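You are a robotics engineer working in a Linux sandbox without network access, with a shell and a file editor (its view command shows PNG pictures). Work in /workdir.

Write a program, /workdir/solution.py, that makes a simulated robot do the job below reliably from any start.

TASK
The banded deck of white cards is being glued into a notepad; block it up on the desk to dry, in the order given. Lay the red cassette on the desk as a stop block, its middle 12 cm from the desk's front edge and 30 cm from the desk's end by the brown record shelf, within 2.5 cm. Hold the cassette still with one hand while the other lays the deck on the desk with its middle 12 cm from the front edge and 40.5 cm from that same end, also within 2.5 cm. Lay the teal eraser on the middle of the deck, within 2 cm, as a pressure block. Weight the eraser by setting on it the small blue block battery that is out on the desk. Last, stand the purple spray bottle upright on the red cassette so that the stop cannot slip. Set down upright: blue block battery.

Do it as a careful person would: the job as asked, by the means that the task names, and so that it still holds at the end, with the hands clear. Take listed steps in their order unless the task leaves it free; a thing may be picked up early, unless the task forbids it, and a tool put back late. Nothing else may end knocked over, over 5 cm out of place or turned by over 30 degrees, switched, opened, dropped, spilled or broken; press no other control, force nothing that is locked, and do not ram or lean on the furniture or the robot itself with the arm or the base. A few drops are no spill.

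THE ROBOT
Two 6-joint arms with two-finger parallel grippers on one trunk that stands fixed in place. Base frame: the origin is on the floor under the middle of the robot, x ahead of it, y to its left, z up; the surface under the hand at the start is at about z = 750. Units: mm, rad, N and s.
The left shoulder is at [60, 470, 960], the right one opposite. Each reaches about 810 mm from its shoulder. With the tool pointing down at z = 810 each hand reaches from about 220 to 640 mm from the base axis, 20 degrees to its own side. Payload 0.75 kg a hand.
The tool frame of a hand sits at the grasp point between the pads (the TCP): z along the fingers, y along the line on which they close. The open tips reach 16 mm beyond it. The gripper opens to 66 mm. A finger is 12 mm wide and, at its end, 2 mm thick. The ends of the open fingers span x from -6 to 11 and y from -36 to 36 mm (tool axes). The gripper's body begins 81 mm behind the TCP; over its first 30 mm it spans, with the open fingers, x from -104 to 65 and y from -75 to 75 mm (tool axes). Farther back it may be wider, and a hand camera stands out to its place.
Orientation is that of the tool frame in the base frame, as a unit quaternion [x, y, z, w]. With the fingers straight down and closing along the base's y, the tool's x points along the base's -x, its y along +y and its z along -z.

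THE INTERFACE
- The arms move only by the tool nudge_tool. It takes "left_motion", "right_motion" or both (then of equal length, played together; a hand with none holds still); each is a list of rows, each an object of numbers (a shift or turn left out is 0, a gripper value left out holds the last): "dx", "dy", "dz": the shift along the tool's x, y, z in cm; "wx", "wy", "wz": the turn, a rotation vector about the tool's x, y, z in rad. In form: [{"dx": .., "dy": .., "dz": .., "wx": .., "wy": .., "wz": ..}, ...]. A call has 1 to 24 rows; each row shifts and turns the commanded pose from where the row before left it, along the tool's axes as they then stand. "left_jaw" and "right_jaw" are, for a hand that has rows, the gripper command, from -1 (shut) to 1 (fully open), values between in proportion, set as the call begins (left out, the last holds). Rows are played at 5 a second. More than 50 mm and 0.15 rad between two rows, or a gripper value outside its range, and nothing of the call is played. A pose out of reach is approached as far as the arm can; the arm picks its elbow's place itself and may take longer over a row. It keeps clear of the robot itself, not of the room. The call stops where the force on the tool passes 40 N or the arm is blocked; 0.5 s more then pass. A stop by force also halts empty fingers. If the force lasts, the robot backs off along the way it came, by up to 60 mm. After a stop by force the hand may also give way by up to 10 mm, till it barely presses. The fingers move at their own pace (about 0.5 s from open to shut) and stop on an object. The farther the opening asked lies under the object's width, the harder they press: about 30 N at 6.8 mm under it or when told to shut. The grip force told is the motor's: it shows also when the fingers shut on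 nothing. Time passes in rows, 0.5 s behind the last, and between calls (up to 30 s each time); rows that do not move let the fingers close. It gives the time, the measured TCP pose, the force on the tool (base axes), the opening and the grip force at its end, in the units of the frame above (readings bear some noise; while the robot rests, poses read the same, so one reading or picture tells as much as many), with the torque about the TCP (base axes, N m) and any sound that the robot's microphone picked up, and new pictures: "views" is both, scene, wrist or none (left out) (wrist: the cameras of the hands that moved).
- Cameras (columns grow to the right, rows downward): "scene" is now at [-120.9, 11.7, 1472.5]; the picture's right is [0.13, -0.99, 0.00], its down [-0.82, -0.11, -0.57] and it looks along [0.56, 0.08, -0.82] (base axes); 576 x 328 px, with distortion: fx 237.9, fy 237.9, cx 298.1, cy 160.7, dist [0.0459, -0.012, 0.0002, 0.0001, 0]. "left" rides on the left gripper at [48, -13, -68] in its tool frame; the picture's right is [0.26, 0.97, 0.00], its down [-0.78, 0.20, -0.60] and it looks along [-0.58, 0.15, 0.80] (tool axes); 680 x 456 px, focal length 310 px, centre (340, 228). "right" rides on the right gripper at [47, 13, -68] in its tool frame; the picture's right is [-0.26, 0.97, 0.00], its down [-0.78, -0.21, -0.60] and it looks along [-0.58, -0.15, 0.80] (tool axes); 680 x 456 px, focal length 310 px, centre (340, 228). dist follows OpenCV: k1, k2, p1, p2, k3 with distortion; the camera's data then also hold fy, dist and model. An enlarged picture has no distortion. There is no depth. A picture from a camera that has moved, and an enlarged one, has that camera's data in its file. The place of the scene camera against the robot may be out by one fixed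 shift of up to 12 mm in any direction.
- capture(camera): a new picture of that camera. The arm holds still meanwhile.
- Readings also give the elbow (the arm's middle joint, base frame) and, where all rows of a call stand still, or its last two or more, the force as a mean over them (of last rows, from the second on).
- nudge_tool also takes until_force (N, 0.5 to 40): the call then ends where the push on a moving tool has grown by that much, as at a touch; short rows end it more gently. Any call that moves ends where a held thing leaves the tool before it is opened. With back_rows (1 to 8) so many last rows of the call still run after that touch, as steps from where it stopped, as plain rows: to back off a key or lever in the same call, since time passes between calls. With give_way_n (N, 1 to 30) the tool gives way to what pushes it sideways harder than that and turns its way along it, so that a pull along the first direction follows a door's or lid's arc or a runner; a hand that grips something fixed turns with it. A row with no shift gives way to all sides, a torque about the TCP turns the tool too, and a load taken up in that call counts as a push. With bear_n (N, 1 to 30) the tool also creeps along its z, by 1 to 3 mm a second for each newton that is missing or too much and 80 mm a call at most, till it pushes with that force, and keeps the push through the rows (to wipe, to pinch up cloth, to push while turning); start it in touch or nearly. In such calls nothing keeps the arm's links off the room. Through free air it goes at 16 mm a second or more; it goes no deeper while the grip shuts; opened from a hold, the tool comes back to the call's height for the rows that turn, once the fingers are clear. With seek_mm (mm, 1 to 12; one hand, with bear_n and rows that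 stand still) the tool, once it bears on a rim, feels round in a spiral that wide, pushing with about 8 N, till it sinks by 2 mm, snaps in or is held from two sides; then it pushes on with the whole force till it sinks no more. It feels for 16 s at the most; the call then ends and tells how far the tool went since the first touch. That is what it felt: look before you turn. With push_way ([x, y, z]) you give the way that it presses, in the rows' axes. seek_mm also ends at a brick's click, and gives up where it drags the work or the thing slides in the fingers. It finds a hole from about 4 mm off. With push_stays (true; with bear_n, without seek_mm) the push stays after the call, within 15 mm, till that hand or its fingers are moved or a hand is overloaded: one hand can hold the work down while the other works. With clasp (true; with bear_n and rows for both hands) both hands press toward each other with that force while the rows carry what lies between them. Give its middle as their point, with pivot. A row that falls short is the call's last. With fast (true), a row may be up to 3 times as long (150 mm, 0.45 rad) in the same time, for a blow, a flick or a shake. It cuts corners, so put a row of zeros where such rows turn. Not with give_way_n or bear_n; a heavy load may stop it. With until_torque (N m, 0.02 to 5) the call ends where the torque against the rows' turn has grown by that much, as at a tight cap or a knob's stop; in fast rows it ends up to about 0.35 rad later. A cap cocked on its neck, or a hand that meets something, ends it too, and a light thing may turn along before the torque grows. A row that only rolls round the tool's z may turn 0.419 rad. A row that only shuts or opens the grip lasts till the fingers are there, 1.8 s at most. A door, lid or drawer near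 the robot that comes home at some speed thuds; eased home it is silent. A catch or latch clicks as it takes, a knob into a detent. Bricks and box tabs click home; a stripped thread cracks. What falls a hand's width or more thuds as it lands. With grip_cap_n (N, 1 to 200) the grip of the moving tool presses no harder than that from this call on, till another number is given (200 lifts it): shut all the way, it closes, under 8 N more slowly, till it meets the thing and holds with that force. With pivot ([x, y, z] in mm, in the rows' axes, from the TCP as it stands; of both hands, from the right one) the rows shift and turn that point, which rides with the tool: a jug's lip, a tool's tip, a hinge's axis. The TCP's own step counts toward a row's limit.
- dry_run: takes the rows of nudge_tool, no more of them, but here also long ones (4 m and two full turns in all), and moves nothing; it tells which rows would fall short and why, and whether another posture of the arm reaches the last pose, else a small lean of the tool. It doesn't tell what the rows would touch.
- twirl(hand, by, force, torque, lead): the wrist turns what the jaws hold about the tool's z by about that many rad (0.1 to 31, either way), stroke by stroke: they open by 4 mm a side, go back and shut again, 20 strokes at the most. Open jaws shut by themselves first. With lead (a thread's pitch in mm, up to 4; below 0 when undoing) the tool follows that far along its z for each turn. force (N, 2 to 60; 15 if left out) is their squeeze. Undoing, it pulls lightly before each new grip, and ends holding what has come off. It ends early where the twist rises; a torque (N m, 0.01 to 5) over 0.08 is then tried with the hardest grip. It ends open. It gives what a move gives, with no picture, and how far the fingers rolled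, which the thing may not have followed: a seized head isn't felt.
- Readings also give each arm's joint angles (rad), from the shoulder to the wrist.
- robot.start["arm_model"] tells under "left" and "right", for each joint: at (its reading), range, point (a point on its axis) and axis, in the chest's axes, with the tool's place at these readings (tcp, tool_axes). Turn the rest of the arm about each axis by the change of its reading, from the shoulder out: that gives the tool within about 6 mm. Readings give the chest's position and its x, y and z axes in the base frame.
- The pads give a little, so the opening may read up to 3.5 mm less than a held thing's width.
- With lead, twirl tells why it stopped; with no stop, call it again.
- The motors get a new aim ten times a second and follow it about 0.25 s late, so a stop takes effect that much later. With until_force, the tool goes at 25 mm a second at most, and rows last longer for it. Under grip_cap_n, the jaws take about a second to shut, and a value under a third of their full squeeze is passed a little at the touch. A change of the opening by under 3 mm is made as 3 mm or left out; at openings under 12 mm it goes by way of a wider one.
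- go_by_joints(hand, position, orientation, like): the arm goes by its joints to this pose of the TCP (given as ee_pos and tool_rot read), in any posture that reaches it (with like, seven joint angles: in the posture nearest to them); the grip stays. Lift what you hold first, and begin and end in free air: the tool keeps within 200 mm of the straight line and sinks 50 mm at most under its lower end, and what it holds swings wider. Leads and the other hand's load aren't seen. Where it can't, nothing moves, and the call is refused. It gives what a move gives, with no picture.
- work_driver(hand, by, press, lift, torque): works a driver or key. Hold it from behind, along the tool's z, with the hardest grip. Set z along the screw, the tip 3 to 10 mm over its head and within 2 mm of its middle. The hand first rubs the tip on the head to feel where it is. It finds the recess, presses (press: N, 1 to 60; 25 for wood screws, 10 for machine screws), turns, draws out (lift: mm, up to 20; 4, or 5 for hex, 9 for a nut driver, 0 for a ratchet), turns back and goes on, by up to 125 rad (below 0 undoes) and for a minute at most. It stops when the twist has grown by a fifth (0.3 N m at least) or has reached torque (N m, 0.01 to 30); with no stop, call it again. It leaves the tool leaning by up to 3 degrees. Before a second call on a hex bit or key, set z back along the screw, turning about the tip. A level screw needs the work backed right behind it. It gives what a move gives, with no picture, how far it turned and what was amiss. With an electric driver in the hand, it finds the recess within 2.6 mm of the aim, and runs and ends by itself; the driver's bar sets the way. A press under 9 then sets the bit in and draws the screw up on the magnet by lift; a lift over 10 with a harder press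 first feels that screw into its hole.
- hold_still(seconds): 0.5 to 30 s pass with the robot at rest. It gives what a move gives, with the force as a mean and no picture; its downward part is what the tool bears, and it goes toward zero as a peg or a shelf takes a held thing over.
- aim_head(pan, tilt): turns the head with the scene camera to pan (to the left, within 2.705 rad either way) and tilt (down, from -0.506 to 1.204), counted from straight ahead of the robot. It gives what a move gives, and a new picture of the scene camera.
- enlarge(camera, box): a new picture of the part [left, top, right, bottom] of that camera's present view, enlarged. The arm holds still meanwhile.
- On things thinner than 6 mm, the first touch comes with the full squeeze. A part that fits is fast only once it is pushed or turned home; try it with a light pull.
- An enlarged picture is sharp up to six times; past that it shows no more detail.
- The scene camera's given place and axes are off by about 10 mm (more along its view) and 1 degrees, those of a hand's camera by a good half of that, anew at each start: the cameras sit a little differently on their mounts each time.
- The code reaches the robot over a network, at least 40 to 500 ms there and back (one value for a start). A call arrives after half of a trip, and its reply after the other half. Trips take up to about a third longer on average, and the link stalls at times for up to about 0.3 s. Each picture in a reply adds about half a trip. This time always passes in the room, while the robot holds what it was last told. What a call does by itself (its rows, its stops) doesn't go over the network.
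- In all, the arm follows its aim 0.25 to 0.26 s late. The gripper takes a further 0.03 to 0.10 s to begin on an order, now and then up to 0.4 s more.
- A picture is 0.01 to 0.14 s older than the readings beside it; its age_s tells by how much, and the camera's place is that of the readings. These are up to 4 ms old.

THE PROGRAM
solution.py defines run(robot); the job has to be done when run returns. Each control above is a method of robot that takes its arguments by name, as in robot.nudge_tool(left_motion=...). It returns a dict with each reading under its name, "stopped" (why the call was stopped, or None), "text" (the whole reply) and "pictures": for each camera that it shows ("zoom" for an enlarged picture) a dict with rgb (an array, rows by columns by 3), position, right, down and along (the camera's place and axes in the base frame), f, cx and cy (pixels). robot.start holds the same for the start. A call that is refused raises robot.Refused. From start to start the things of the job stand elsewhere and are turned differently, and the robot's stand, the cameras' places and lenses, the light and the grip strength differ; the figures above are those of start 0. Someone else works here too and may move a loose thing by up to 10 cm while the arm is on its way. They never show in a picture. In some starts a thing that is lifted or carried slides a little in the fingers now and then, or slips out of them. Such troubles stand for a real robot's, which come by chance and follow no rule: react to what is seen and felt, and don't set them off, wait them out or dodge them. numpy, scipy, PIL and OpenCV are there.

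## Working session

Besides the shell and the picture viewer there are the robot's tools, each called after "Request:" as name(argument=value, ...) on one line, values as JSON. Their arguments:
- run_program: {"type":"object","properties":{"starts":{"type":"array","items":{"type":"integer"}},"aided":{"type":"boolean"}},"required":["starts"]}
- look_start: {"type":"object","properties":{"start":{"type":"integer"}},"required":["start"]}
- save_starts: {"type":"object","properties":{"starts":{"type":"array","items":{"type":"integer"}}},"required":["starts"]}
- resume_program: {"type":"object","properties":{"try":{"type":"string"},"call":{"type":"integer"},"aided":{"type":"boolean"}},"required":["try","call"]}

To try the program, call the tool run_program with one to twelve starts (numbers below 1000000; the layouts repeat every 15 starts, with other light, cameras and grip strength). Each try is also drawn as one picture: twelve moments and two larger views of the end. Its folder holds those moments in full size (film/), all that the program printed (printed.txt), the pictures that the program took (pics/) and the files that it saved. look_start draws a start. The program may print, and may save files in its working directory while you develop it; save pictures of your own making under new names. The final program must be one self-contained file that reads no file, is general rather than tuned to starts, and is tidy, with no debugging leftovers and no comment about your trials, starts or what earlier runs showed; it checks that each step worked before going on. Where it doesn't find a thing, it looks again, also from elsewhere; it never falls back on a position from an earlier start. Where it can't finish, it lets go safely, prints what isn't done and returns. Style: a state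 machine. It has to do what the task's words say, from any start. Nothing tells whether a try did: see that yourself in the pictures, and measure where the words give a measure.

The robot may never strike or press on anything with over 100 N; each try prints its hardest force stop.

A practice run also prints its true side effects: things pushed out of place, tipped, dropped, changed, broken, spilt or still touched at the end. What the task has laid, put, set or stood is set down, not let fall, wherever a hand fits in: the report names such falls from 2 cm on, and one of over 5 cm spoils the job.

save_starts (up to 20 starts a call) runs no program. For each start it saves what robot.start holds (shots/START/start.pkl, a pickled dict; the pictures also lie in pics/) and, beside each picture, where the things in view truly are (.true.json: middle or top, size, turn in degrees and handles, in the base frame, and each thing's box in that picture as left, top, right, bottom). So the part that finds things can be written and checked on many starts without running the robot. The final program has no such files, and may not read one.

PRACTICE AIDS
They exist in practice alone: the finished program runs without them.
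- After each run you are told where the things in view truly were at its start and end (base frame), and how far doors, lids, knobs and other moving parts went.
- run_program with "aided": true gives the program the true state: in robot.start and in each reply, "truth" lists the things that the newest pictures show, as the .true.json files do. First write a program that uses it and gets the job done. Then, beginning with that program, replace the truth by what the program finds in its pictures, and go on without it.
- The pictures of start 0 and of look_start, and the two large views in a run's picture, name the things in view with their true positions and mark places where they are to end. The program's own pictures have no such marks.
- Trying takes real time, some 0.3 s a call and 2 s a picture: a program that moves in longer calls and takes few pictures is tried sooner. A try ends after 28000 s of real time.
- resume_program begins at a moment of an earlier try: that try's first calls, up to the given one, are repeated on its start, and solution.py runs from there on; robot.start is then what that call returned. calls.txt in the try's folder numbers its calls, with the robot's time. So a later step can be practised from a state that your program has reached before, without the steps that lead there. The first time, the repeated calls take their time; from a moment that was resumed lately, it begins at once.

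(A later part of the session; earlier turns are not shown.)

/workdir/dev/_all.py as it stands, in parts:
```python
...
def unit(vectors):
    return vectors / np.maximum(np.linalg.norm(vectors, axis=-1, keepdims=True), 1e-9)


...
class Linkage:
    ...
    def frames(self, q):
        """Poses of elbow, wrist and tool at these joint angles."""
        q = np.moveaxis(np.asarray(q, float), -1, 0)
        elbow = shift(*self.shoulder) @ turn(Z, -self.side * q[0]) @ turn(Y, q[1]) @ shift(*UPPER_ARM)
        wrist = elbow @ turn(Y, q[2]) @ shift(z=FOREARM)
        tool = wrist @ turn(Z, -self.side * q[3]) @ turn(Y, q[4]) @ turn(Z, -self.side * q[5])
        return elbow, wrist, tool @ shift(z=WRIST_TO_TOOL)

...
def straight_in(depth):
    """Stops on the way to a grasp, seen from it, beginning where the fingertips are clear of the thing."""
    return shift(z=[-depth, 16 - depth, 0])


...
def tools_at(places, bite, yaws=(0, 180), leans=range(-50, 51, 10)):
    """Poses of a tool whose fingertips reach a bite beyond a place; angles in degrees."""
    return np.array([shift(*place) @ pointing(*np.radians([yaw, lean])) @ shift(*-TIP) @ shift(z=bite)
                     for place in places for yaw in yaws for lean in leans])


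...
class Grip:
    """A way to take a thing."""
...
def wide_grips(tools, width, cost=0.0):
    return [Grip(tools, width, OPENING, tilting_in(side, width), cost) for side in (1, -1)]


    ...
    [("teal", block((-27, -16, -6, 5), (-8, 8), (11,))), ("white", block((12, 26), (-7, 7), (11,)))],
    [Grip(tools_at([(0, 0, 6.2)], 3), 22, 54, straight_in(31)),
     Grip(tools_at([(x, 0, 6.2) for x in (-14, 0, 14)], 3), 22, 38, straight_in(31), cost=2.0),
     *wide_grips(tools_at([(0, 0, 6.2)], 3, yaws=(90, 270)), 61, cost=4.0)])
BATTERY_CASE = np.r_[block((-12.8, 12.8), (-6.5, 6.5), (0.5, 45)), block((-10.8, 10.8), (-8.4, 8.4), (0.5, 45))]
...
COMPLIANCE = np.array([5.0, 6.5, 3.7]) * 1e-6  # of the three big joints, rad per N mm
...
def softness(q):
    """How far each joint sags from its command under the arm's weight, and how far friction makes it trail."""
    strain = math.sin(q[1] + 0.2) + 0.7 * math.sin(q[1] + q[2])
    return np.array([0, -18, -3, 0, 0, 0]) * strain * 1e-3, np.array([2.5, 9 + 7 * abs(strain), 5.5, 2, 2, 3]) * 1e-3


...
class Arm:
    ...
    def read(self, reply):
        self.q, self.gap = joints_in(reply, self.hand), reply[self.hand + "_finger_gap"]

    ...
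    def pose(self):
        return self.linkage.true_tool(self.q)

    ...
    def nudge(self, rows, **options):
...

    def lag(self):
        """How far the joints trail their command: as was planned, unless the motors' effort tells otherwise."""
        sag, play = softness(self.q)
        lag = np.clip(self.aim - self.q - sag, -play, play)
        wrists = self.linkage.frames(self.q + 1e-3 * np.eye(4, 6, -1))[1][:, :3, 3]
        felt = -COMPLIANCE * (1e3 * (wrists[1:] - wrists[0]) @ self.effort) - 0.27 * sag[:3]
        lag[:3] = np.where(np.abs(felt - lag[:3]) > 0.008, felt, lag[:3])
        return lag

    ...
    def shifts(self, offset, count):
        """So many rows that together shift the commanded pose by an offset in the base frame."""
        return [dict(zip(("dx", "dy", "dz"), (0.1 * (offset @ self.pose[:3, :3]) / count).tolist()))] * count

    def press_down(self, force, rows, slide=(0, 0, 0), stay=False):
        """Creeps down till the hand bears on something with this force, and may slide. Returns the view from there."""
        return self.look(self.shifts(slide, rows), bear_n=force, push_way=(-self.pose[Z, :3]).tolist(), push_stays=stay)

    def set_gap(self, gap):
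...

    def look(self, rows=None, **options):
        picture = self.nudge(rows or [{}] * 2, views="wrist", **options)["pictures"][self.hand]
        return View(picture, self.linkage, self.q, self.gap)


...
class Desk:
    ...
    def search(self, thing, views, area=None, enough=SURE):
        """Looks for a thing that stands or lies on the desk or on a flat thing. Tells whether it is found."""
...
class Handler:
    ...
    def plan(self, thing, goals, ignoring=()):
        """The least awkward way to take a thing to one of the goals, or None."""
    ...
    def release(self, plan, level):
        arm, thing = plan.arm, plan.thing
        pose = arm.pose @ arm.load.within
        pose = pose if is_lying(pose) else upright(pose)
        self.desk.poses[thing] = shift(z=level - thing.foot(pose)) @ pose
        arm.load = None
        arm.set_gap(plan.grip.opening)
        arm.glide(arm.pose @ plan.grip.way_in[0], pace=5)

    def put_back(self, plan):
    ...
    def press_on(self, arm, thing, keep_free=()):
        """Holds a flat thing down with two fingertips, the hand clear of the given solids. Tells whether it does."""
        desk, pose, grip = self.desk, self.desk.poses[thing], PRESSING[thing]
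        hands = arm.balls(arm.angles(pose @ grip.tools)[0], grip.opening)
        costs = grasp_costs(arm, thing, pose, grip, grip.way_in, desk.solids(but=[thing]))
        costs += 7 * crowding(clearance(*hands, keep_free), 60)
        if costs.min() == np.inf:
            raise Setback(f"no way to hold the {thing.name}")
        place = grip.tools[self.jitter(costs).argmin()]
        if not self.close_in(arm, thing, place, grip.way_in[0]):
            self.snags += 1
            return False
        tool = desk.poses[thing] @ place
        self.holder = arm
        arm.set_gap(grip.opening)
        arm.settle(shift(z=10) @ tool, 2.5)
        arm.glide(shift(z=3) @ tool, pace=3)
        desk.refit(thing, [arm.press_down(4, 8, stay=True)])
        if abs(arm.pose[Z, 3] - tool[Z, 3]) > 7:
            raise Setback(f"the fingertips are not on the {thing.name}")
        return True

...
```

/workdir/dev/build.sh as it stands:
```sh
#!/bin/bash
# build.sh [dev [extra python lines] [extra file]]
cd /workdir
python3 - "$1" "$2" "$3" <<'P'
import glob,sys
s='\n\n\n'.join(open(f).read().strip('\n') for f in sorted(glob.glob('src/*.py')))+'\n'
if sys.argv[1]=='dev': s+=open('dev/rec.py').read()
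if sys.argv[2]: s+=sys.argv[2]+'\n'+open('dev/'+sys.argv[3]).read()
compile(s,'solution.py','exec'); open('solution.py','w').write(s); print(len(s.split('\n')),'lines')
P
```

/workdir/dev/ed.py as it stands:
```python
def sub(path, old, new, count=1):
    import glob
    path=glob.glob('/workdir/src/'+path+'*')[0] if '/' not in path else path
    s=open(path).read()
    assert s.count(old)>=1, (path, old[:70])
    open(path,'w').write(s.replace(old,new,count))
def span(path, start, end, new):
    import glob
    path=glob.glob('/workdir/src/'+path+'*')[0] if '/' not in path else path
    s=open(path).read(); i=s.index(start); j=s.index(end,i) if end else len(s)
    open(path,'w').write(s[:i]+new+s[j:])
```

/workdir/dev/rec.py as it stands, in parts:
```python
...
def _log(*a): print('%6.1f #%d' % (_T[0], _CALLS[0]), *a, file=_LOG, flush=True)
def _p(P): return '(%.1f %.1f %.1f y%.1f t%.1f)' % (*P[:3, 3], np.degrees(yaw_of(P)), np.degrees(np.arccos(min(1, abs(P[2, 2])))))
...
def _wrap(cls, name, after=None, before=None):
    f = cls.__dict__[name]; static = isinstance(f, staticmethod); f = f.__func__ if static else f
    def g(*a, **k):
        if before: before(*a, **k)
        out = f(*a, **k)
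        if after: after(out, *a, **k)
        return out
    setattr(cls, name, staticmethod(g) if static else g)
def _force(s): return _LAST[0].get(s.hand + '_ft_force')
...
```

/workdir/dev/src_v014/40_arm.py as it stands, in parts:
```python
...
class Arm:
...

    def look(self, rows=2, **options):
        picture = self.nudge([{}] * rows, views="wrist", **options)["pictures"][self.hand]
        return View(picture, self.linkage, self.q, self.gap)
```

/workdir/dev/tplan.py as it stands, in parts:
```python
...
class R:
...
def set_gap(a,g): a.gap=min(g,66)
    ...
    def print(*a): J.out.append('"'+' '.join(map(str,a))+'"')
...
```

```bash
cd /workdir && sed -n '424,447p' runs/022_start107/dbg.txt | cut -c1-200; for r in runs/022_start1*; do grep -h "bear\|press" $r/dbg.txt | head -1 | cut -c1-150; done | head -3; sed -n 1,200p dev/rec.py | head -120
```

```text
 372.7 #168   view 56 right
 372.7 #168 load eraser [ 1.7 -0.2  1.7  0.  -0.   0. ] (508.8 -285.5 779.1 y-88.0 t0.7)  gap 21.0
 376.1 #169   travel right (418.8 -111.5 791.0 y90.1 t0.0) err [ 34.4 -68.6   2.4] q [0.63 0.68 1.46 0.   1.   2.22] gap 21.0
 377.1 #170   view 57 right
 377.1 #170 load eraser [ 1.9 -0.2  1.7  0.  -0.   0. ] (453.7 -178.2 776.9 y-89.2 t0.5)  gap 21.0
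 377.1 #170 refit deck [57] True (418.3 -110.1 750.3 y-90.0 t0.0)  sup 0.72 shown 0.57
 379.6 #171   travel right (418.5 -111.5 791.1 y90.0 t0.0) err [-0.5  0.7 -0.2] q [0.78 0.74 1.35 0.   1.06 2.38] gap 20.8
 380.7 #172   view 58 right
 380.7 #172 load eraser [ 2.2 -0.2  1.   0.  -0.   0.1] (418.1 -109.4 773.7 y-89.9 t0.2)  gap 20.8
 380.7 #172 refit deck [58] True (418.0 -109.5 750.3 y-90.1 t0.0)  sup 0.57 shown 0.30
 380.7 #172 SET_DOWN
 382.2 #173   glide right (418.2 -110.6 786.0 y89.8 t0.0) err [-1.   0.2 -0.4] [ 0.4 -0.1  0.3] dq [ 1.  3. -4.  3.  7.  4.] F [-10.4, -10.6, 3.6] gap 20.8
 383.7 #174   glide right (418.2 -110.6 781.0 y89.8 t0.0) err [-0.3 -0.6 -1. ] [ 0.5 -0.3  0.3] dq [-1.  6. -7.  3. 11.  2.] F [-7.0, -5.9, 4.1] gap 20.8
 385.5 #175   view 59 right
 385.5 #175   pressed right (418.5 -110.5 777.0 y89.5 t0.4) F [-9.6, -6.8, 8.1] gap 20.8
 388.2 #177   gap right 54 53.9 (418.3 -110.3 777.0 y89.6 t0.4)
 390.7 #178   glide right (418.5 -110.3 808.0 y89.6 t0.4) err [1.9 0.7 2.7] [-0.7  0.2 -0.2] dq [ 0. -6.  1. -6. -6. -0.] F [-2.0, -2.3, -8.3] gap 53.9
 390.7 #178 CHECK
 392.1 #179   gap right 66.0 65.8 (420.5 -109.5 811.2 y89.8 t0.4)
 393.1 #180   view 60 right
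 395.4 #181   glide right (418.4 -77.7 865.0 y89.6 t0.0) err [ 0.1 -0.8 -0.9] [-0. -0.  0.] dq [-1. -1.  5. -0. -4. -0.] F [-15.9, -17.7, 0.1] gap 65.8
 396.5 #182   view 61 right
 396.5 #182 refit eraser [60, 61] False (418.2 -109.4 761.3 y-90.4 t0.0)  sup 0.26 shown 2.00
 396.5 #182     find eraser (432.9 -107.8 760.8 y-91.4 t0.0) 0.49
 214.7 #75   pressed left (416.6 98.1 765.9 y89.8 t20.1) F [-10.4, 8.1, 6.2] gap 62.6
 209.3 #77   pressed left (507.6 199.4 956.9 y117.7 t10.5) F [21.9, -12.4, 1.9] gap 23.8
 194.0 #73   pressed left (368.4 42.3 770.6 y89.9 t0.1) F [-6.5, 8.6, 7.7] gap 62.2


# ======== development recorder
import pickle, time, traceback, sys
np.set_printoptions(suppress=True, linewidth=220)
_LOG = open('dbg.txt', 'w'); _TRUTH = {}; _T = [0.0]; _VIEWS = []; _CALLS = [0]
_NAMES = {'cassette':'cassette','banded card deck':'deck','eraser':'eraser','block battery':'battery','desk cleaner bottle':'bottle'}
def _log(*a): print('%6.1f #%d' % (_T[0], _CALLS[0]), *a, file=_LOG, flush=True)
def _p(P): return '(%.1f %.1f %.1f y%.1f t%.1f)' % (*P[:3, 3], np.degrees(yaw_of(P)), np.degrees(np.arccos(min(1, abs(P[2, 2])))))
def _d(a, b): return (between(a, b) * [1, 1, 1, 57.3, 57.3, 57.3]).round(1)
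def _true(thing):
    t = _TRUTH.get(thing.name)
    if not t: return ''
    c = np.array(t['centre'], float); y = np.radians(t['yaw'])
    if thing is BOTTLE: c[:2] += 9.5 * np.array([np.cos(y), np.sin(y)])
    return 'true(%.1f %.1f %.0f y%.0f t%.0f)' % (c[0], c[1], t['foot_top_z'][0], t['yaw'], t['tilt'])
class _Robot:
    def __init__(s, r): s.r = r; s.start = r.start; s.Refused = r.Refused
    def __getattr__(s, name):
        def call(**kw):
            out = getattr(s.r, name)(**kw); _CALLS[0] += 1
            _T[0] = out.get('t', _T[0])
            for t in out.get('truth', []) or []:
                if t['name'] in _NAMES and 'centre' in t and (t['name'] != 'cassette' or t['centre'][0] < _FRONT[0] + 370 and t['size'][1] < 65):
                    o = _TRUTH.get(_NAMES[t['name']])
                    if o and not _HELD(_NAMES[t['name']]) and np.linalg.norm(np.subtract(o['centre'], t['centre'])) > 8: _log('TRULY MOVED', t['name'], o['centre'], o['yaw'], '->', t['centre'], t['yaw'], t['tilt'])
                    _TRUTH[_NAMES[t['name']]] = t
                if t['name'] == 'desk front': _FRONT[:] = [t['top'][0] - 150, t['top'][1] + 1050]
            if out.get('stopped'): _log('STOPPED', out['stopped'])
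            if 'Sound' in out['text'] or 'sound' in out['text']: _log('SOUND', [l for l in out['text'].split('\n') if 'ound' in l])
            _LAST[0] = out
            if 't' in out: _NUDGES.append((name, kw, {k: v for k, v in out.items() if k not in ('pictures', 'text', 'truth')}))
            return out
        return call
_NUDGES = []; _FRONT = [195, 0]; _LAST = [None]
def _wrap(cls, name, after=None, before=None):
    f = cls.__dict__[name]; static = isinstance(f, staticmethod); f = f.__func__ if static else f
    def g(*a, **k):
        if before: before(*a, **k)
        out = f(*a, **k)
        if after: after(out, *a, **k)
        return out
    setattr(cls, name, staticmethod(g) if static else g)
def _force(s): return _LAST[0].get(s.hand + '_ft_force')
_wrap(Arm, 'glide', lambda o, s, *st, **k: _log('  glide', s.hand, _p(st[-1]), 'err', (s.pose[:3, 3] - st[-1][:3, 3]).round(1), _d(st[-1], s.pose)[3:], 'dq', ((s.q - s.linkage.motor_angles(st[-1])) * 1000).round(0), 'F', _force(s), 'gap', s.gap))
_wrap(Arm, 'travel', lambda o, s, g, *a, **k: _log('  travel', s.hand, _p(g), 'err', (s.pose[:3, 3] - g[:3, 3]).round(1), 'q', s.q.round(2), 'gap', s.gap))
_wrap(Arm, 'press_down', lambda o, s, *a, **k: _log('  pressed', s.hand, _p(s.pose), 'F', _force(s), 'gap', s.gap))
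_wrap(Arm, 'set_gap', lambda o, s, g: _log('  gap', s.hand, g, s.gap, _p(s.pose)))
def _keep(v, tag):
    v.index = len(_VIEWS)
    _VIEWS.append(dict(rgb=cv2.imencode('.png', v.rgb)[1], f=v.focal, c=v.centre, who=tag, reading=v.reading, gap=v.gap, t=_T[0], truth=dict(_TRUTH)))
    _log('  view', v.index, tag)
_wrap(Arm, 'look', lambda v, s, *a, **k: _keep(v, s.hand))
_wrap(Handler, 'overview', lambda v, s, *a: _keep(v, 'zoom'))
def _fitlog(what):
    def after(o, s, thing, views, *a, **k):
        P = s.poses.get(thing)
        sup = thing.outline.support(P[None], s.views_of(thing, views), 1.5) if P is not None else ([0], [0])
        _log(what, thing.name, [v.index for v in views], bool(o), _p(P) if P is not None else None, _true(thing), 'sup %.2f shown %.2f' % (sup[0][0], sup[1][0]))
        if P is not None: _FITS.append((what, thing.name, [v.index for v in views], P, bool(o)))
    return after
_FITS = []
_wrap(Desk, 'refit', _fitlog('refit')); _wrap(Desk, 'search', _fitlog('search')); _wrap(Desk, 'trace', _fitlog('trace'))
_wrap(Thing, 'find', lambda o, s, v, *a, **k: (lambda b: b[1] > 0.25 and _log('    find', s.name, _p(b[0]), '%.2f' % b[1]))(max(o, key=lambda f: f[1])))
_wrap(Desk, 'find_corner', lambda o, s, v: _log('corner', o, s.front, s.end, '%.1f' % s.level, 'true', _FRONT))
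_wrap(Handler, 'plan', lambda o, s, thing, goals, **k: _log('PLAN', thing.name, o.arm.hand, _p(s.desk.poses[thing] @ o.tool), '->', _p(goals[o.choice] @ o.tool), 'grip', thing.grips.index(o.grip), k or '') if o else _log('NOPLAN', thing.name))
def _loadlog(o, s, plan):
    arm = plan.arm; P = arm.pose @ arm.load.within; th = arm.load.thing
    _log('load', th.name, _d(np.linalg.inv(plan.tool), arm.load.within), _p(P), _true(th), 'gap', arm.gap)
    _FITS.append(('load', th.name, [o.index, o.index + 1] if th is BOTTLE else [o.index], P, True))
_wrap(Handler, 'check_load', _loadlog)
for _c, _ns in ((Handler, ('seek', 'put_back')), (Job, ('hold', 'drag', 'approach', 'grasp', 'set_down', 'check', 'inspect', 'recover', 'bring_in', 'put_aside', 'give_up'))):
    for _n in _ns: _wrap(_c, _n, before=(lambda n: lambda s, *a, **k: _log(n.upper(), *[x.name for x in a if isinstance(x, Thing)]))(_n))
_wrap(Desk, 'watch', lambda o, s, v: _log('watch', v.index, ' '.join('%s %.2f/%.2f' % (t.name[:4], *[x[0] for x in t.outline.support(t.outline.fit(P, s.views_of(t, [v]), RESTING)[None], s.views_of(t, [v]), 1.5)]) for t, P in s.poses.items()), 'DOUBT' if s.doubtful else '', *[t.name for t in s.doubtful]))
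_print = print
def print(*a, **k):
    if 'file' not in k: _log('SAID', *a)
    _print(*a, **k)
_cal = calibrate
def calibrate(views):
    t = time.process_time(); o = _cal(views)
    _log('calibrated', len(views), list(o.values()), '%.1fs' % (time.process_time() - t))
    for m in o: _log('   ', np.where(m.ERROR_SPREAD < 1, m.error * 57.3, m.error).round(1))
    return o
_JOB = []
def _HELD(n): return any(a.load and a.load.thing.name == n for j in _JOB for a in j.arms)
def run(robot):
    job = Job(_Robot(robot)); _JOB.append(job)
    try: job.run()
    except Exception:
        _log(traceback.format_exc()); print(traceback.format_exc()[-900:])
    for th in THINGS: _log('END', th.name, _p(job.desk.poses[th]) if th in job.desk.poses else None, _true(th))
    start = {k: v for k, v in robot.start.items()}
    pickle.dump(dict(nudges=_NUDGES, views=_VIEWS, fits=_FITS, start=start, errors=dict(left=job.arms[0].linkage.error, right=job.arms[1].linkage.error, zoom=job.head.error), desk=(job.desk.front, job.desk.end, job.desk.level)), open('log.pkl', 'wb'))
    print('t', _T[0], 'calls', _CALLS[0], 'views', len(_VIEWS), 'cpu %.0f' % time.process_time())
_reu = right_end_up
def right_end_up(pose, views):
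    o = _reu(pose, views); _log('SAID right end', [v.index for v in views], 'flipped' if o is not pose else 'kept', o[:3, 2].round(2), [round(float(unit(v.position - o[:3, 3]) @ o[:3, 2]), 2) for v in views]); _FITS.append(('end', 'battery', [v.index for v in views], o, True)); return o
```

```bash
cd /workdir && cat > /tmp/scan.py <<'EOF'
import glob,re,sys,numpy as np
num=r'(-?[\d.]+)'
for d in sorted(glob.glob('/workdir/runs/0*'),key=lambda d:(d.split('_')[0],int(d.split('start')[-1]) if 'start' in d else 0)):
    if not re.search(sys.argv[1],d): continue
    try: L=open(d+'/dbg.txt').read().split('\n')
    except Exception: continue
    cur=None;deck=None;out=[];ld=None;pr=None
    for i,l in enumerate(L):
        m=re.search(r'PLAN (\w+) .* t'+num+r'\) grip (\d)',l)
        if m: cur=m.group(1);lean=m.group(2);g=m.group(3)
        m=re.search(r'(refit|search) deck .* True \('+num+' '+num+' '+num,l)
        if m and not out: deck=np.array([float(x) for x in m.groups()[1:]])
        m=re.search(r'load eraser \[(.*?)\]',l)
        if m: ld=[float(x) for x in m.group(1).split()][2]
        m=re.search(r'pressed \w+ \('+num+' '+num+' '+num,l)
        if m and cur=='eraser':
            z=float(m.group(3)); z2=float(re.search(r'\('+num+' '+num+' '+num,L[i+1]).group(3))
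            out.append('lean %s g%s dz %.1f tip-deck %.1f -> %.1f'%(lean,g,ld,z-15.5*np.cos(np.radians(float(lean)))-deck[2]-11,z2-15.5*np.cos(np.radians(float(lean)))-deck[2]-11))
        m=re.search(r'END deck \('+num+' '+num+' '+num,l)
        if m and deck is not None: print(d.split('/')[-1],(np.array([float(x) for x in m.groups()])-deck)[:2].round(0),out[:1])
EOF
python3 /tmp/scan.py '02[012]_'
```

```text
020_start82 [0. 0.] ['lean 20.0 g0 dz -1.5 tip-deck 6.8 -> 6.3']
020_start83 [0. 0.] ['lean 0.0 g0 dz 1.2 tip-deck 3.8 -> 3.8']
020_start84 [0. 0.] ['lean 0.0 g0 dz 0.7 tip-deck 4.1 -> 3.8']
020_start85 [0. 0.] ['lean 10.0 g0 dz -1.6 tip-deck 6.1 -> 4.4']
020_start86 [0. 0.] ['lean 0.0 g0 dz 1.4 tip-deck 3.6 -> 3.2']
020_start87 [0. 0.] ['lean 0.0 g0 dz -0.4 tip-deck 5.3 -> 3.8']
020_start88 [0. 0.] ['lean 0.0 g0 dz 0.6 tip-deck 4.0 -> 4.0']
020_start89 [0. 0.] ['lean 0.0 g0 dz 2.1 tip-deck 2.4 -> 1.4']
020_start90 [0. 0.] ['lean 0.0 g0 dz 2.6 tip-deck 1.2 -> 1.2']
020_start91 [0. 0.] ['lean 20.0 g0 dz -0.3 tip-deck 5.1 -> 4.0']
020_start92 [0. 0.] ['lean 0.0 g0 dz 1.7 tip-deck 2.5 -> 2.5']
020_start93 [0. 0.] ['lean 0.0 g0 dz 1.7 tip-deck 0.9 -> 0.3']
021_start94 [0. 0.] ['lean 10.0 g0 dz 0.6 tip-deck 5.6 -> 5.7']
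021_start95 [0. 0.] ['lean 10.0 g0 dz -7.2 tip-deck 5.7 -> 4.1']
021_start96 [0. 0.] ['lean 0.0 g0 dz 2.3 tip-deck 1.8 -> 2.3']
021_start97 [0. 0.] ['lean 20.0 g0 dz 1.5 tip-deck 3.9 -> 4.0']
021_start98 [0. 0.] ['lean 0.0 g0 dz 0.8 tip-deck 2.3 -> 0.2']
021_start99 [0. 0.] ['lean 0.0 g0 dz 2.4 tip-deck 1.4 -> 1.4']
021_start100 [0. 0.] ['lean 10.0 g0 dz 1.1 tip-deck 3.3 -> 2.5']
021_start101 [0. 0.] ['lean 0.0 g0 dz 2.5 tip-deck 2.8 -> 2.8']
021_start102 [0. 0.] ['lean 0.0 g0 dz 1.6 tip-deck 2.2 -> 2.2']
021_start103 [0. 0.] ['lean 10.0 g0 dz -0.3 tip-deck 5.6 -> 4.5']
021_start104 [0. 0.] ['lean 0.0 g0 dz 2.7 tip-deck 2.3 -> 1.4']
021_start105 [0. 0.] ['lean 0.0 g0 dz 1.9 tip-deck 0.8 -> -0.1']
022_start106 [0. 0.] ['lean 20.0 g0 dz -1.9 tip-deck 5.9 -> 6.4']
022_start107 [17.  1.] ['lean 0.0 g0 dz 1.0 tip-deck 0.2 -> 0.2']
022_start108 [0. 0.] ['lean 0.0 g0 dz 2.7 tip-deck 1.7 -> 0.5']
022_start109 [0. 0.] ['lean 10.0 g0 dz -0.2 tip-deck 5.1 -> 1.7']
022_start110 [0. 0.] ['lean 10.0 g0 dz 0.8 tip-deck 4.6 -> 4.6']
022_start111 [0. 0.] ['lean 0.0 g0 dz 4.2 tip-deck 1.9 -> 1.9']
022_start112 [0. 0.] ['lean 20.0 g0 dz -1.9 tip-deck 7.2 -> 4.7']
022_start113 [0. 0.] ['lean 0.0 g0 dz 1.9 tip-deck 2.6 -> 2.1']
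022_start114 [0. 0.] ['lean 0.0 g0 dz 2.1 tip-deck 2.4 -> 1.2']
022_start115 [0. 0.] ['lean 10.0 g0 dz 1.4 tip-deck 3.3 -> 2.1']
022_start116 [0. 0.] ['lean 10.0 g0 dz 0.0 tip-deck 3.8 -> 2.8']
022_start117 [0. 0.] ['lean 0.0 g0 dz 0.3 tip-deck 5.4 -> 4.4']
```

```bash
cd /workdir && grep -n "corner\|cassette\|pressed left\|HOLD\|SAID\|RECOVER\|SET_DOWN" runs/022_start111/dbg.txt | sed -n '3,50p' | cut -c1-150; cat > /tmp/scan2.py <<'EOF'
import glob,re,sys,numpy as np
num=r'(-?[\d.]+)'
for d in sorted(glob.glob('/workdir/runs/0*'),key=lambda d:(d.split('_')[0],int(d.split('start')[-1]) if 'start' in d else 0)):
    if not re.search(sys.argv[1],d): continue
    L=open(d+'/dbg.txt').read().split('\n')
    seq=[];on=False
    for l in L:
        m=re.search(r'corner True '+num+' '+num,l)
        if m: mark=np.array([float(m.group(1))+120,float(m.group(2))-300])
        if 'CHECK' in l: on=True
        if 'HOLD' in l: seq.append('H')
        m=re.search(r'(refit|search|END) cassette .*?\('+num+' '+num+' '+num,l)
        if m and on and 'False' not in l:
            p=(np.array([float(x) for x in m.groups()[1:3]])-mark).round(0)
            last=[s for s in seq if not isinstance(s,str)]
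            if not last or np.abs(p-last[-1]).max()>1.5 or 'END' in l: seq.append(p)
    print(d.split('/')[-1],*seq)
EOF
python3 /tmp/scan2.py '02[12]_'
```

```text
45: 171.4 #58 corner True 197.0 303.0 750.0 true [195, 0]
46: 171.4 #58     find cassette (290.5 121.5 750.0 y-89.5 t0.0) 0.76
47: 171.4 #58 search cassette [19] True (290.5 121.5 750.0 y-89.5 t0.0)  sup 0.88 shown 1.00
59: 171.4 #58 corner True 198.0 302.0 751.1 true [195, 0]
61: 171.4 #58 PLAN cassette left (290.5 118.2 769.1 y90.5 t0.0) -> (318.0 -1.3 769.1 y90.0 t0.0) grip 0 
67: 193.0 #62 refit cassette [21] True (289.2 120.0 750.6 y-89.4 t0.0)  sup 0.85 shown 1.00
70: 196.3 #64 refit cassette [22] True (289.3 120.6 751.4 y-89.5 t0.0)  sup 0.82 shown 0.91
71: 196.3 #64 refit cassette [21, 22] True (289.3 120.5 751.3 y-89.4 t0.1)  sup 0.88 shown 1.91
82: 212.4 #73 load cassette [-2.4  0.1 -1.6  0.   0.1 -0.1] (277.7 120.0 772.0 y-89.5 t1.0)  gap 62.3
85: 216.8 #75 load cassette [-2.4  0.1 -1.5  0.   0.1 -0.1] (316.1 3.5 772.0 y-89.9 t0.4)  gap 62.3
86: 216.8 #75 SET_DOWN
90: 221.7 #78   pressed left (318.8 -5.6 769.4 y90.4 t0.4) F [-4.4, 6.4, 8.1] gap 62.3
98: 231.5 #85 refit cassette [26, 27] True (319.0 -1.0 749.1 y-89.6 t0.0)  sup 0.87 shown 1.80
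99: 231.5 #85 HOLD
105: 243.0 #90 refit cassette [29] True (319.0 0.4 750.0 y-89.3 t0.0)  sup 0.90 shown 1.00
108: 246.3 #92 refit cassette [30] True (318.4 0.5 750.1 y-89.4 t0.0)  sup 0.86 shown 0.67
109: 246.3 #92 refit cassette [29, 30] True (318.7 0.4 750.3 y-89.2 t0.0)  sup 0.93 shown 1.67
114: 253.4 #96   pressed left (319.2 28.5 775.4 y-89.4 t20.5) F [-5.2, 8.8, 9.2] gap 30.0
115: 253.4 #96 refit cassette [31] True (320.4 -2.9 750.6 y-89.3 t0.0)  sup 0.83 shown 0.48
138: 281.0 #111 refit cassette [35] False (320.4 -2.9 750.6 y-89.3 t0.0)  sup 0.00 shown 0.00
140: 283.9 #112 SAID CARRY: stopped in row 9 (right hand): the held thing left the tool; the commanded pose is now the measured one
141: 283.9 #112 RECOVER
163: 325.3 #131 HOLD
170: 341.3 #138 refit cassette [42] True (322.7 -5.7 750.4 y-89.1 t0.0)  sup 0.89 shown 1.00
173: 344.7 #140 refit cassette [43] True (322.1 -5.3 750.4 y-89.3 t0.0)  sup 0.86 shown 0.70
174: 344.7 #140 refit cassette [42, 43] True (322.3 -5.5 750.6 y-89.2 t0.0)  sup 0.93 shown 1.70
180: 353.2 #145   pressed left (325.0 25.4 774.3 y-89.8 t30.7) F [-7.8, 10.8, 8.2] gap 30.0
181: 353.2 #145 refit cassette [44] True (323.3 -8.0 750.3 y-89.1 t0.0)  sup 0.84 shown 0.52
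203: 377.0 #158 refit cassette [48] True (326.2 -6.9 750.9 y-88.9 t0.0)  sup 0.81 shown 0.75
207: 379.8 #160 refit cassette [49] True (326.0 -7.1 751.7 y-88.8 t0.0)  sup 0.77 shown 0.59
208: 379.8 #160 SET_DOWN
254: 439.1 #192 SET_DOWN
317: 504.2 #229 SET_DOWN
364: 565.5 #266 refit cassette [83] False (326.0 -7.1 751.7 y-88.8 t0.0)  sup 0.00 shown 0.00
371: 569.5 #270 refit cassette [86] False (326.0 -7.1 751.7 y-88.8 t0.0)  sup 0.00 shown 0.00
374: 569.5 #271 SET_DOWN
380: 577.7 #276   pressed left (326.8 -5.8 964.3 y-89.0 t20.6) F [2.0, -4.6, 4.1] gap 23.7
393: 594.3 #286 SAID done
394: 594.3 #286 END cassette (326.0 -7.1 751.7 y-88.8 t0.0) 
399: 594.3 #286 SAID t 594.3 calls 286 views 93 cpu 30
021_start94 [ 1. -1.] H [ 1. -3.] [ 1. -3.]
021_start95 [-0. -1.] H [ 2. -5.] [ 2. -3.] [ 1. -2.]
021_start96 [ 1. -1.] H [ 3. -4.] [ 3. -4.]
021_start97 [ 1. -0.] H [ 3. -1.] [ 4. -2.]
021_start98 [-2.  2.] H [0. 2.] [-2. -0.] [-2. -0.]
021_start99 [ 2. -3.] H [ 4. -2.] [ 5. -4.] [ 3. -4.] [ 3. -4.]
021_start100 [ 1. -1.] H [ 3. -4.] H [ 5. -7.] [ 4. -8.]
021_start101 [-0. -1.] H [ 2. -4.] [ 4. -6.] [ 4. -6.]
021_start102 [ 0. -0.] H [ 2. -2.] [ 2. -2.]
021_start103 [ -9. 170.] [ 1. -0.] H [0. 2.] [0. 0.] [ 2. -2.] [ 2. -2.]
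021_start104 [ 2. -2.] H [ 2. -0.] [ 4. -3.] H [ 4. -5.] [ 6. -7.] [  8. -10.] [  8. -10.]
021_start105 [0. 0.] H [ 2. -3.] [ 1. -4.]
022_start106 [-1.  0.] H [ 0. -2.] [ 3. -3.] [ 2. -4.]
022_start107 [-42. 152.] [ 3. -3.] H [ 4. -4.]
022_start108 [ 3. -0.] H [ 9. -4.] [ 8. -6.] [ 8. -6.]
022_start109 [0. 1.] H [ 2. -1.] H [ 6. -4.] [ 6. -4.]
022_start110 [0. 1.] H [1. 3.] [ 3. -0.] [3. 1.]
022_start111 [ 1. -3.] H [ 2. -5.] H [ 5. -8.] [  5. -10.] [ 8. -9.] [ 8. -9.]
022_start112 [ 1. -2.] H [ 1. -0.] [ 1. -2.] [ 2. -2.]
022_start113 [1. 0.] H [ 2. -3.] [ 3. -8.] [ 3. -8.]
022_start114 [-0.  0.] H [-0.  2.] [-0.  0.] [-0.  2.] [ 1. -2.] [ 2. -1.]
022_start115 [ 4. -3.] H [ 4. -5.] [ 6. -6.] [ 6. -6.]
022_start116 [-1. -0.] H [ 0. -2.] [ 2. -5.] [ 2. -5.]
022_start117 [ 0. -1.] H [ 3. -3.] [ 3. -3.]
```

```bash
cd /workdir && rm -rf dev/src_v022 && cp -r src dev/src_v022 && cat > /tmp/e2.py <<'EOF'
exec(open('/workdir/dev/ed.py').read())
sub('40', '''    def lag(self):
        """How far the joints trail their command: as was planned, unless the motors' effort tells otherwise."""
        sag, play = softness(self.q)
        lag = np.clip(self.aim - self.q - sag, -play, play)
        wrists = self.linkage.frames(self.q + 1e-3 * np.eye(4, 6, -1))[1][:, :3, 3]
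        felt = -COMPLIANCE * (1e3 * (wrists[1:] - wrists[0]) @ self.effort) - 0.27 * sag[:3]
''', '''    def levers(self):
        """How the wrist and how the tool move with each of the three big joints, in mm per rad."""
        _, *frames = self.linkage.frames(self.q + 1e-3 * np.eye(4, 6, -1))
        return [1e3 * (poses[1:, :3, 3] - poses[0, :3, 3]) for poses in frames]

    def lag(self):
        """How far the joints trail their command: as was planned, unless the motors' effort tells otherwise."""
        sag, play = softness(self.q)
        lag = np.clip(self.aim - self.q - sag, -play, play)
        felt = -COMPLIANCE * (self.levers()[0] @ self.effort) - 0.27 * sag[:3]
''')
sub('40', '''    def press_down(self, force, rows, slide=(0, 0, 0), stay=False):
        """Creeps down till the hand bears on something with this force, and may slide. Returns the view from there."""
        return self.look(self.shifts(slide, rows), bear_n=force, push_way=(-self.pose[Z, :3]).tolist(), push_stays=stay)
''', '''    def press_down(self, force, rows, slide=(0, 0, 0)):
        """Creeps down till the hand bears on something with this force, and may slide."""
        self.nudge(self.shifts(slide, rows), bear_n=force, push_way=(-self.pose[Z, :3]).tolist())

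    def hold_down(self, force):
        """Bears on something and keeps the push. Returns the view from there.

        The command goes against the way in which the soft joints give, so that the hand does not drag the thing.
        """
        levers = self.levers()[1]
        way = -unit((COMPLIANCE * levers[:, Z]) @ levers) @ self.pose[:3, :3]
        return self.look([{}] * 8, bear_n=force, push_way=way.tolist(), push_stays=True)
''')
sub('40', '''    def look(self, rows=None, **options):
        picture = self.nudge(rows or [{}] * 2, views="wrist", **options)["pictures"][self.hand]
''', '''    def look(self, rows=2, **options):
        """Stands still for so many rows, and returns the view from the hand."""
        picture = self.nudge([{}] * rows, views="wrist", **options)["pictures"][self.hand]
''')
sub('40', 'self.look([{}] * 8, bear_n', 'self.look(8, bear_n')
sub('60', "arm.press_down(4, 8, stay=True)", "arm.hold_down(4)")
sub('60', '''        arm.load = None
        arm.set_gap(plan.grip.opening)
''', '''        arm.load = None
        flat = thing.size[Z] < 20  # the fingertips may touch what is beneath, and drag it as they open
        arm.set_gap(plan.grip.width + 12 if flat else plan.grip.opening)
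''')
sub('30', '''    [Grip(tools_at([(0, 0, 6.2)], 3), 22, 54, straight_in(31)),
     Grip(tools_at([(x, 0, 6.2) for x in (-14, 0, 14)], 3), 22, 38, straight_in(31), cost=2.0),
     *wide_grips(tools_at([(0, 0, 6.2)], 3, yaws=(90, 270)), 61, cost=4.0)])''', '''    [Grip(tools_at([(0, 0, 7.2)], 3), 22, 54, straight_in(31)),
     Grip(tools_at([(x, 0, 7.2) for x in (-14, 0, 14)], 3), 22, 38, straight_in(31), cost=2.0),
     *wide_grips(tools_at([(0, 0, 6.2)], 3, yaws=(90, 270)), 61, cost=4.0)])''')
s=open('/workdir/dev/rec.py').read()
s=s.replace("_wrap(Arm, 'set_gap'", "_wrap(Arm, 'hold_down', lambda o, s, *a, **k: _log('  held', s.hand, _p(s.pose), 'F', _force(s), 'gap', s.gap))\n_wrap(Arm, 'set_gap'",1)
open('/workdir/dev/rec.py','w').write(s)
EOF
python3 /tmp/e2.py && grep -n "press_down\|\.look(" src/*.py dev/tplan.py dev/scen*.py | cut -c1-150; dev/build.sh dev; sed -n '110,116p;176,182p' runs/022_start111/dbg.txt | cut -c1-180
```

```text
src/40_arm.py:205:    def press_down(self, force, rows, slide=(0, 0, 0)):
src/40_arm.py:216:        return self.look(8, bear_n=force, push_way=way.tolist(), push_stays=True)
src/60_handler.py:124:                return [arm.look()]
src/60_handler.py:190:        overview, views = self.watch(), [arm.look()]
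src/60_handler.py:197:            views.append(arm.look())
src/60_handler.py:202:                if not desk.measure(thing, [arm.look()]) or not stayed():
src/60_handler.py:250:        view = arm.look()
src/60_handler.py:268:        arm.press_down(2, 6)
src/70_job.py:180:            arm.press_down(4, 12, slide=step[:3, 3])
src/70_job.py:219:        views = [self.overview() if thing is BOTTLE else arm.look()]
src/70_job.py:221:        views.append(arm.look())
dev/tplan.py:11:Arm.look=lambda a,*x,**k:None; Arm.press_down=lambda a,*x,**k:None; Arm.nudge=lambda a,*x,**k:None
dev/scen_drag.py:11:        arm.press_down(4, 12, slide=step); _log('SAID HOOK dragged', _true(th))
1938 lines
 247.8 #93   gap left 30 30.0 (317.9 41.4 801.5 y-89.3 t20.5)
 249.6 #94   glide left (318.3 32.8 783.2 y-89.2 t20.0) err [0.7 1.2 0.6] [-0.  -0.1 -0.1] dq [-3. -2.  1. -1.  3.  1.] F [-7.5, 13.8, 5.6] gap 30.0
 251.2 #95   glide left (318.3 32.8 776.2 y-89.2 t20.0) err [-0.6 -2.1  1.7] [0.4 0.  0.1] dq [  6.  -2.  -2. -13.  -3.  16.] F [-5.8, 10.4, 5.9] gap 30.0
 253.4 #96   view 31 left
 253.4 #96   pressed left (319.2 28.5 775.4 y-89.4 t20.5) F [-5.2, 8.8, 9.2] gap 30.0
 253.4 #96 refit cassette [31] True (320.4 -2.9 750.6 y-89.3 t0.0)  sup 0.83 shown 0.48
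 253.4 #96 APPROACH
 348.0 #142   glide left (321.8 29.1 781.9 y-89.2 t30.0) err [-1.5  1.7 -1.5] [-0.2 -0.2 -0.3] dq [ 0. -1.  7.  3. -1.  1.] F [-6.8, 12.3, 6.5] gap 30.0
 349.4 #143   glide left (321.8 29.1 781.9 y-89.2 t30.0) err [-0.6  0.3 -1. ] [-0.1 -0.   0.3] dq [  0.   1.   2.   5.  -1. -10.] F [-8.3, 10.2, 3.5] gap 30.0
 351.0 #144   glide left (321.8 29.1 774.9 y-89.2 t30.0) err [ 2.5 -0.8  1.1] [0.3 0.1 0.6] dq [-2.  1. -7. -9. -0. -1.] F [-6.4, 8.1, 5.7] gap 30.0
 353.2 #145   view 44 left
 353.2 #145   pressed left (325.0 25.4 774.3 y-89.8 t30.7) F [-7.8, 10.8, 8.2] gap 30.0
 353.2 #145 refit cassette [44] True (323.3 -8.0 750.3 y-89.1 t0.0)  sup 0.84 shown 0.52
 353.2 #145 APPROACH
```

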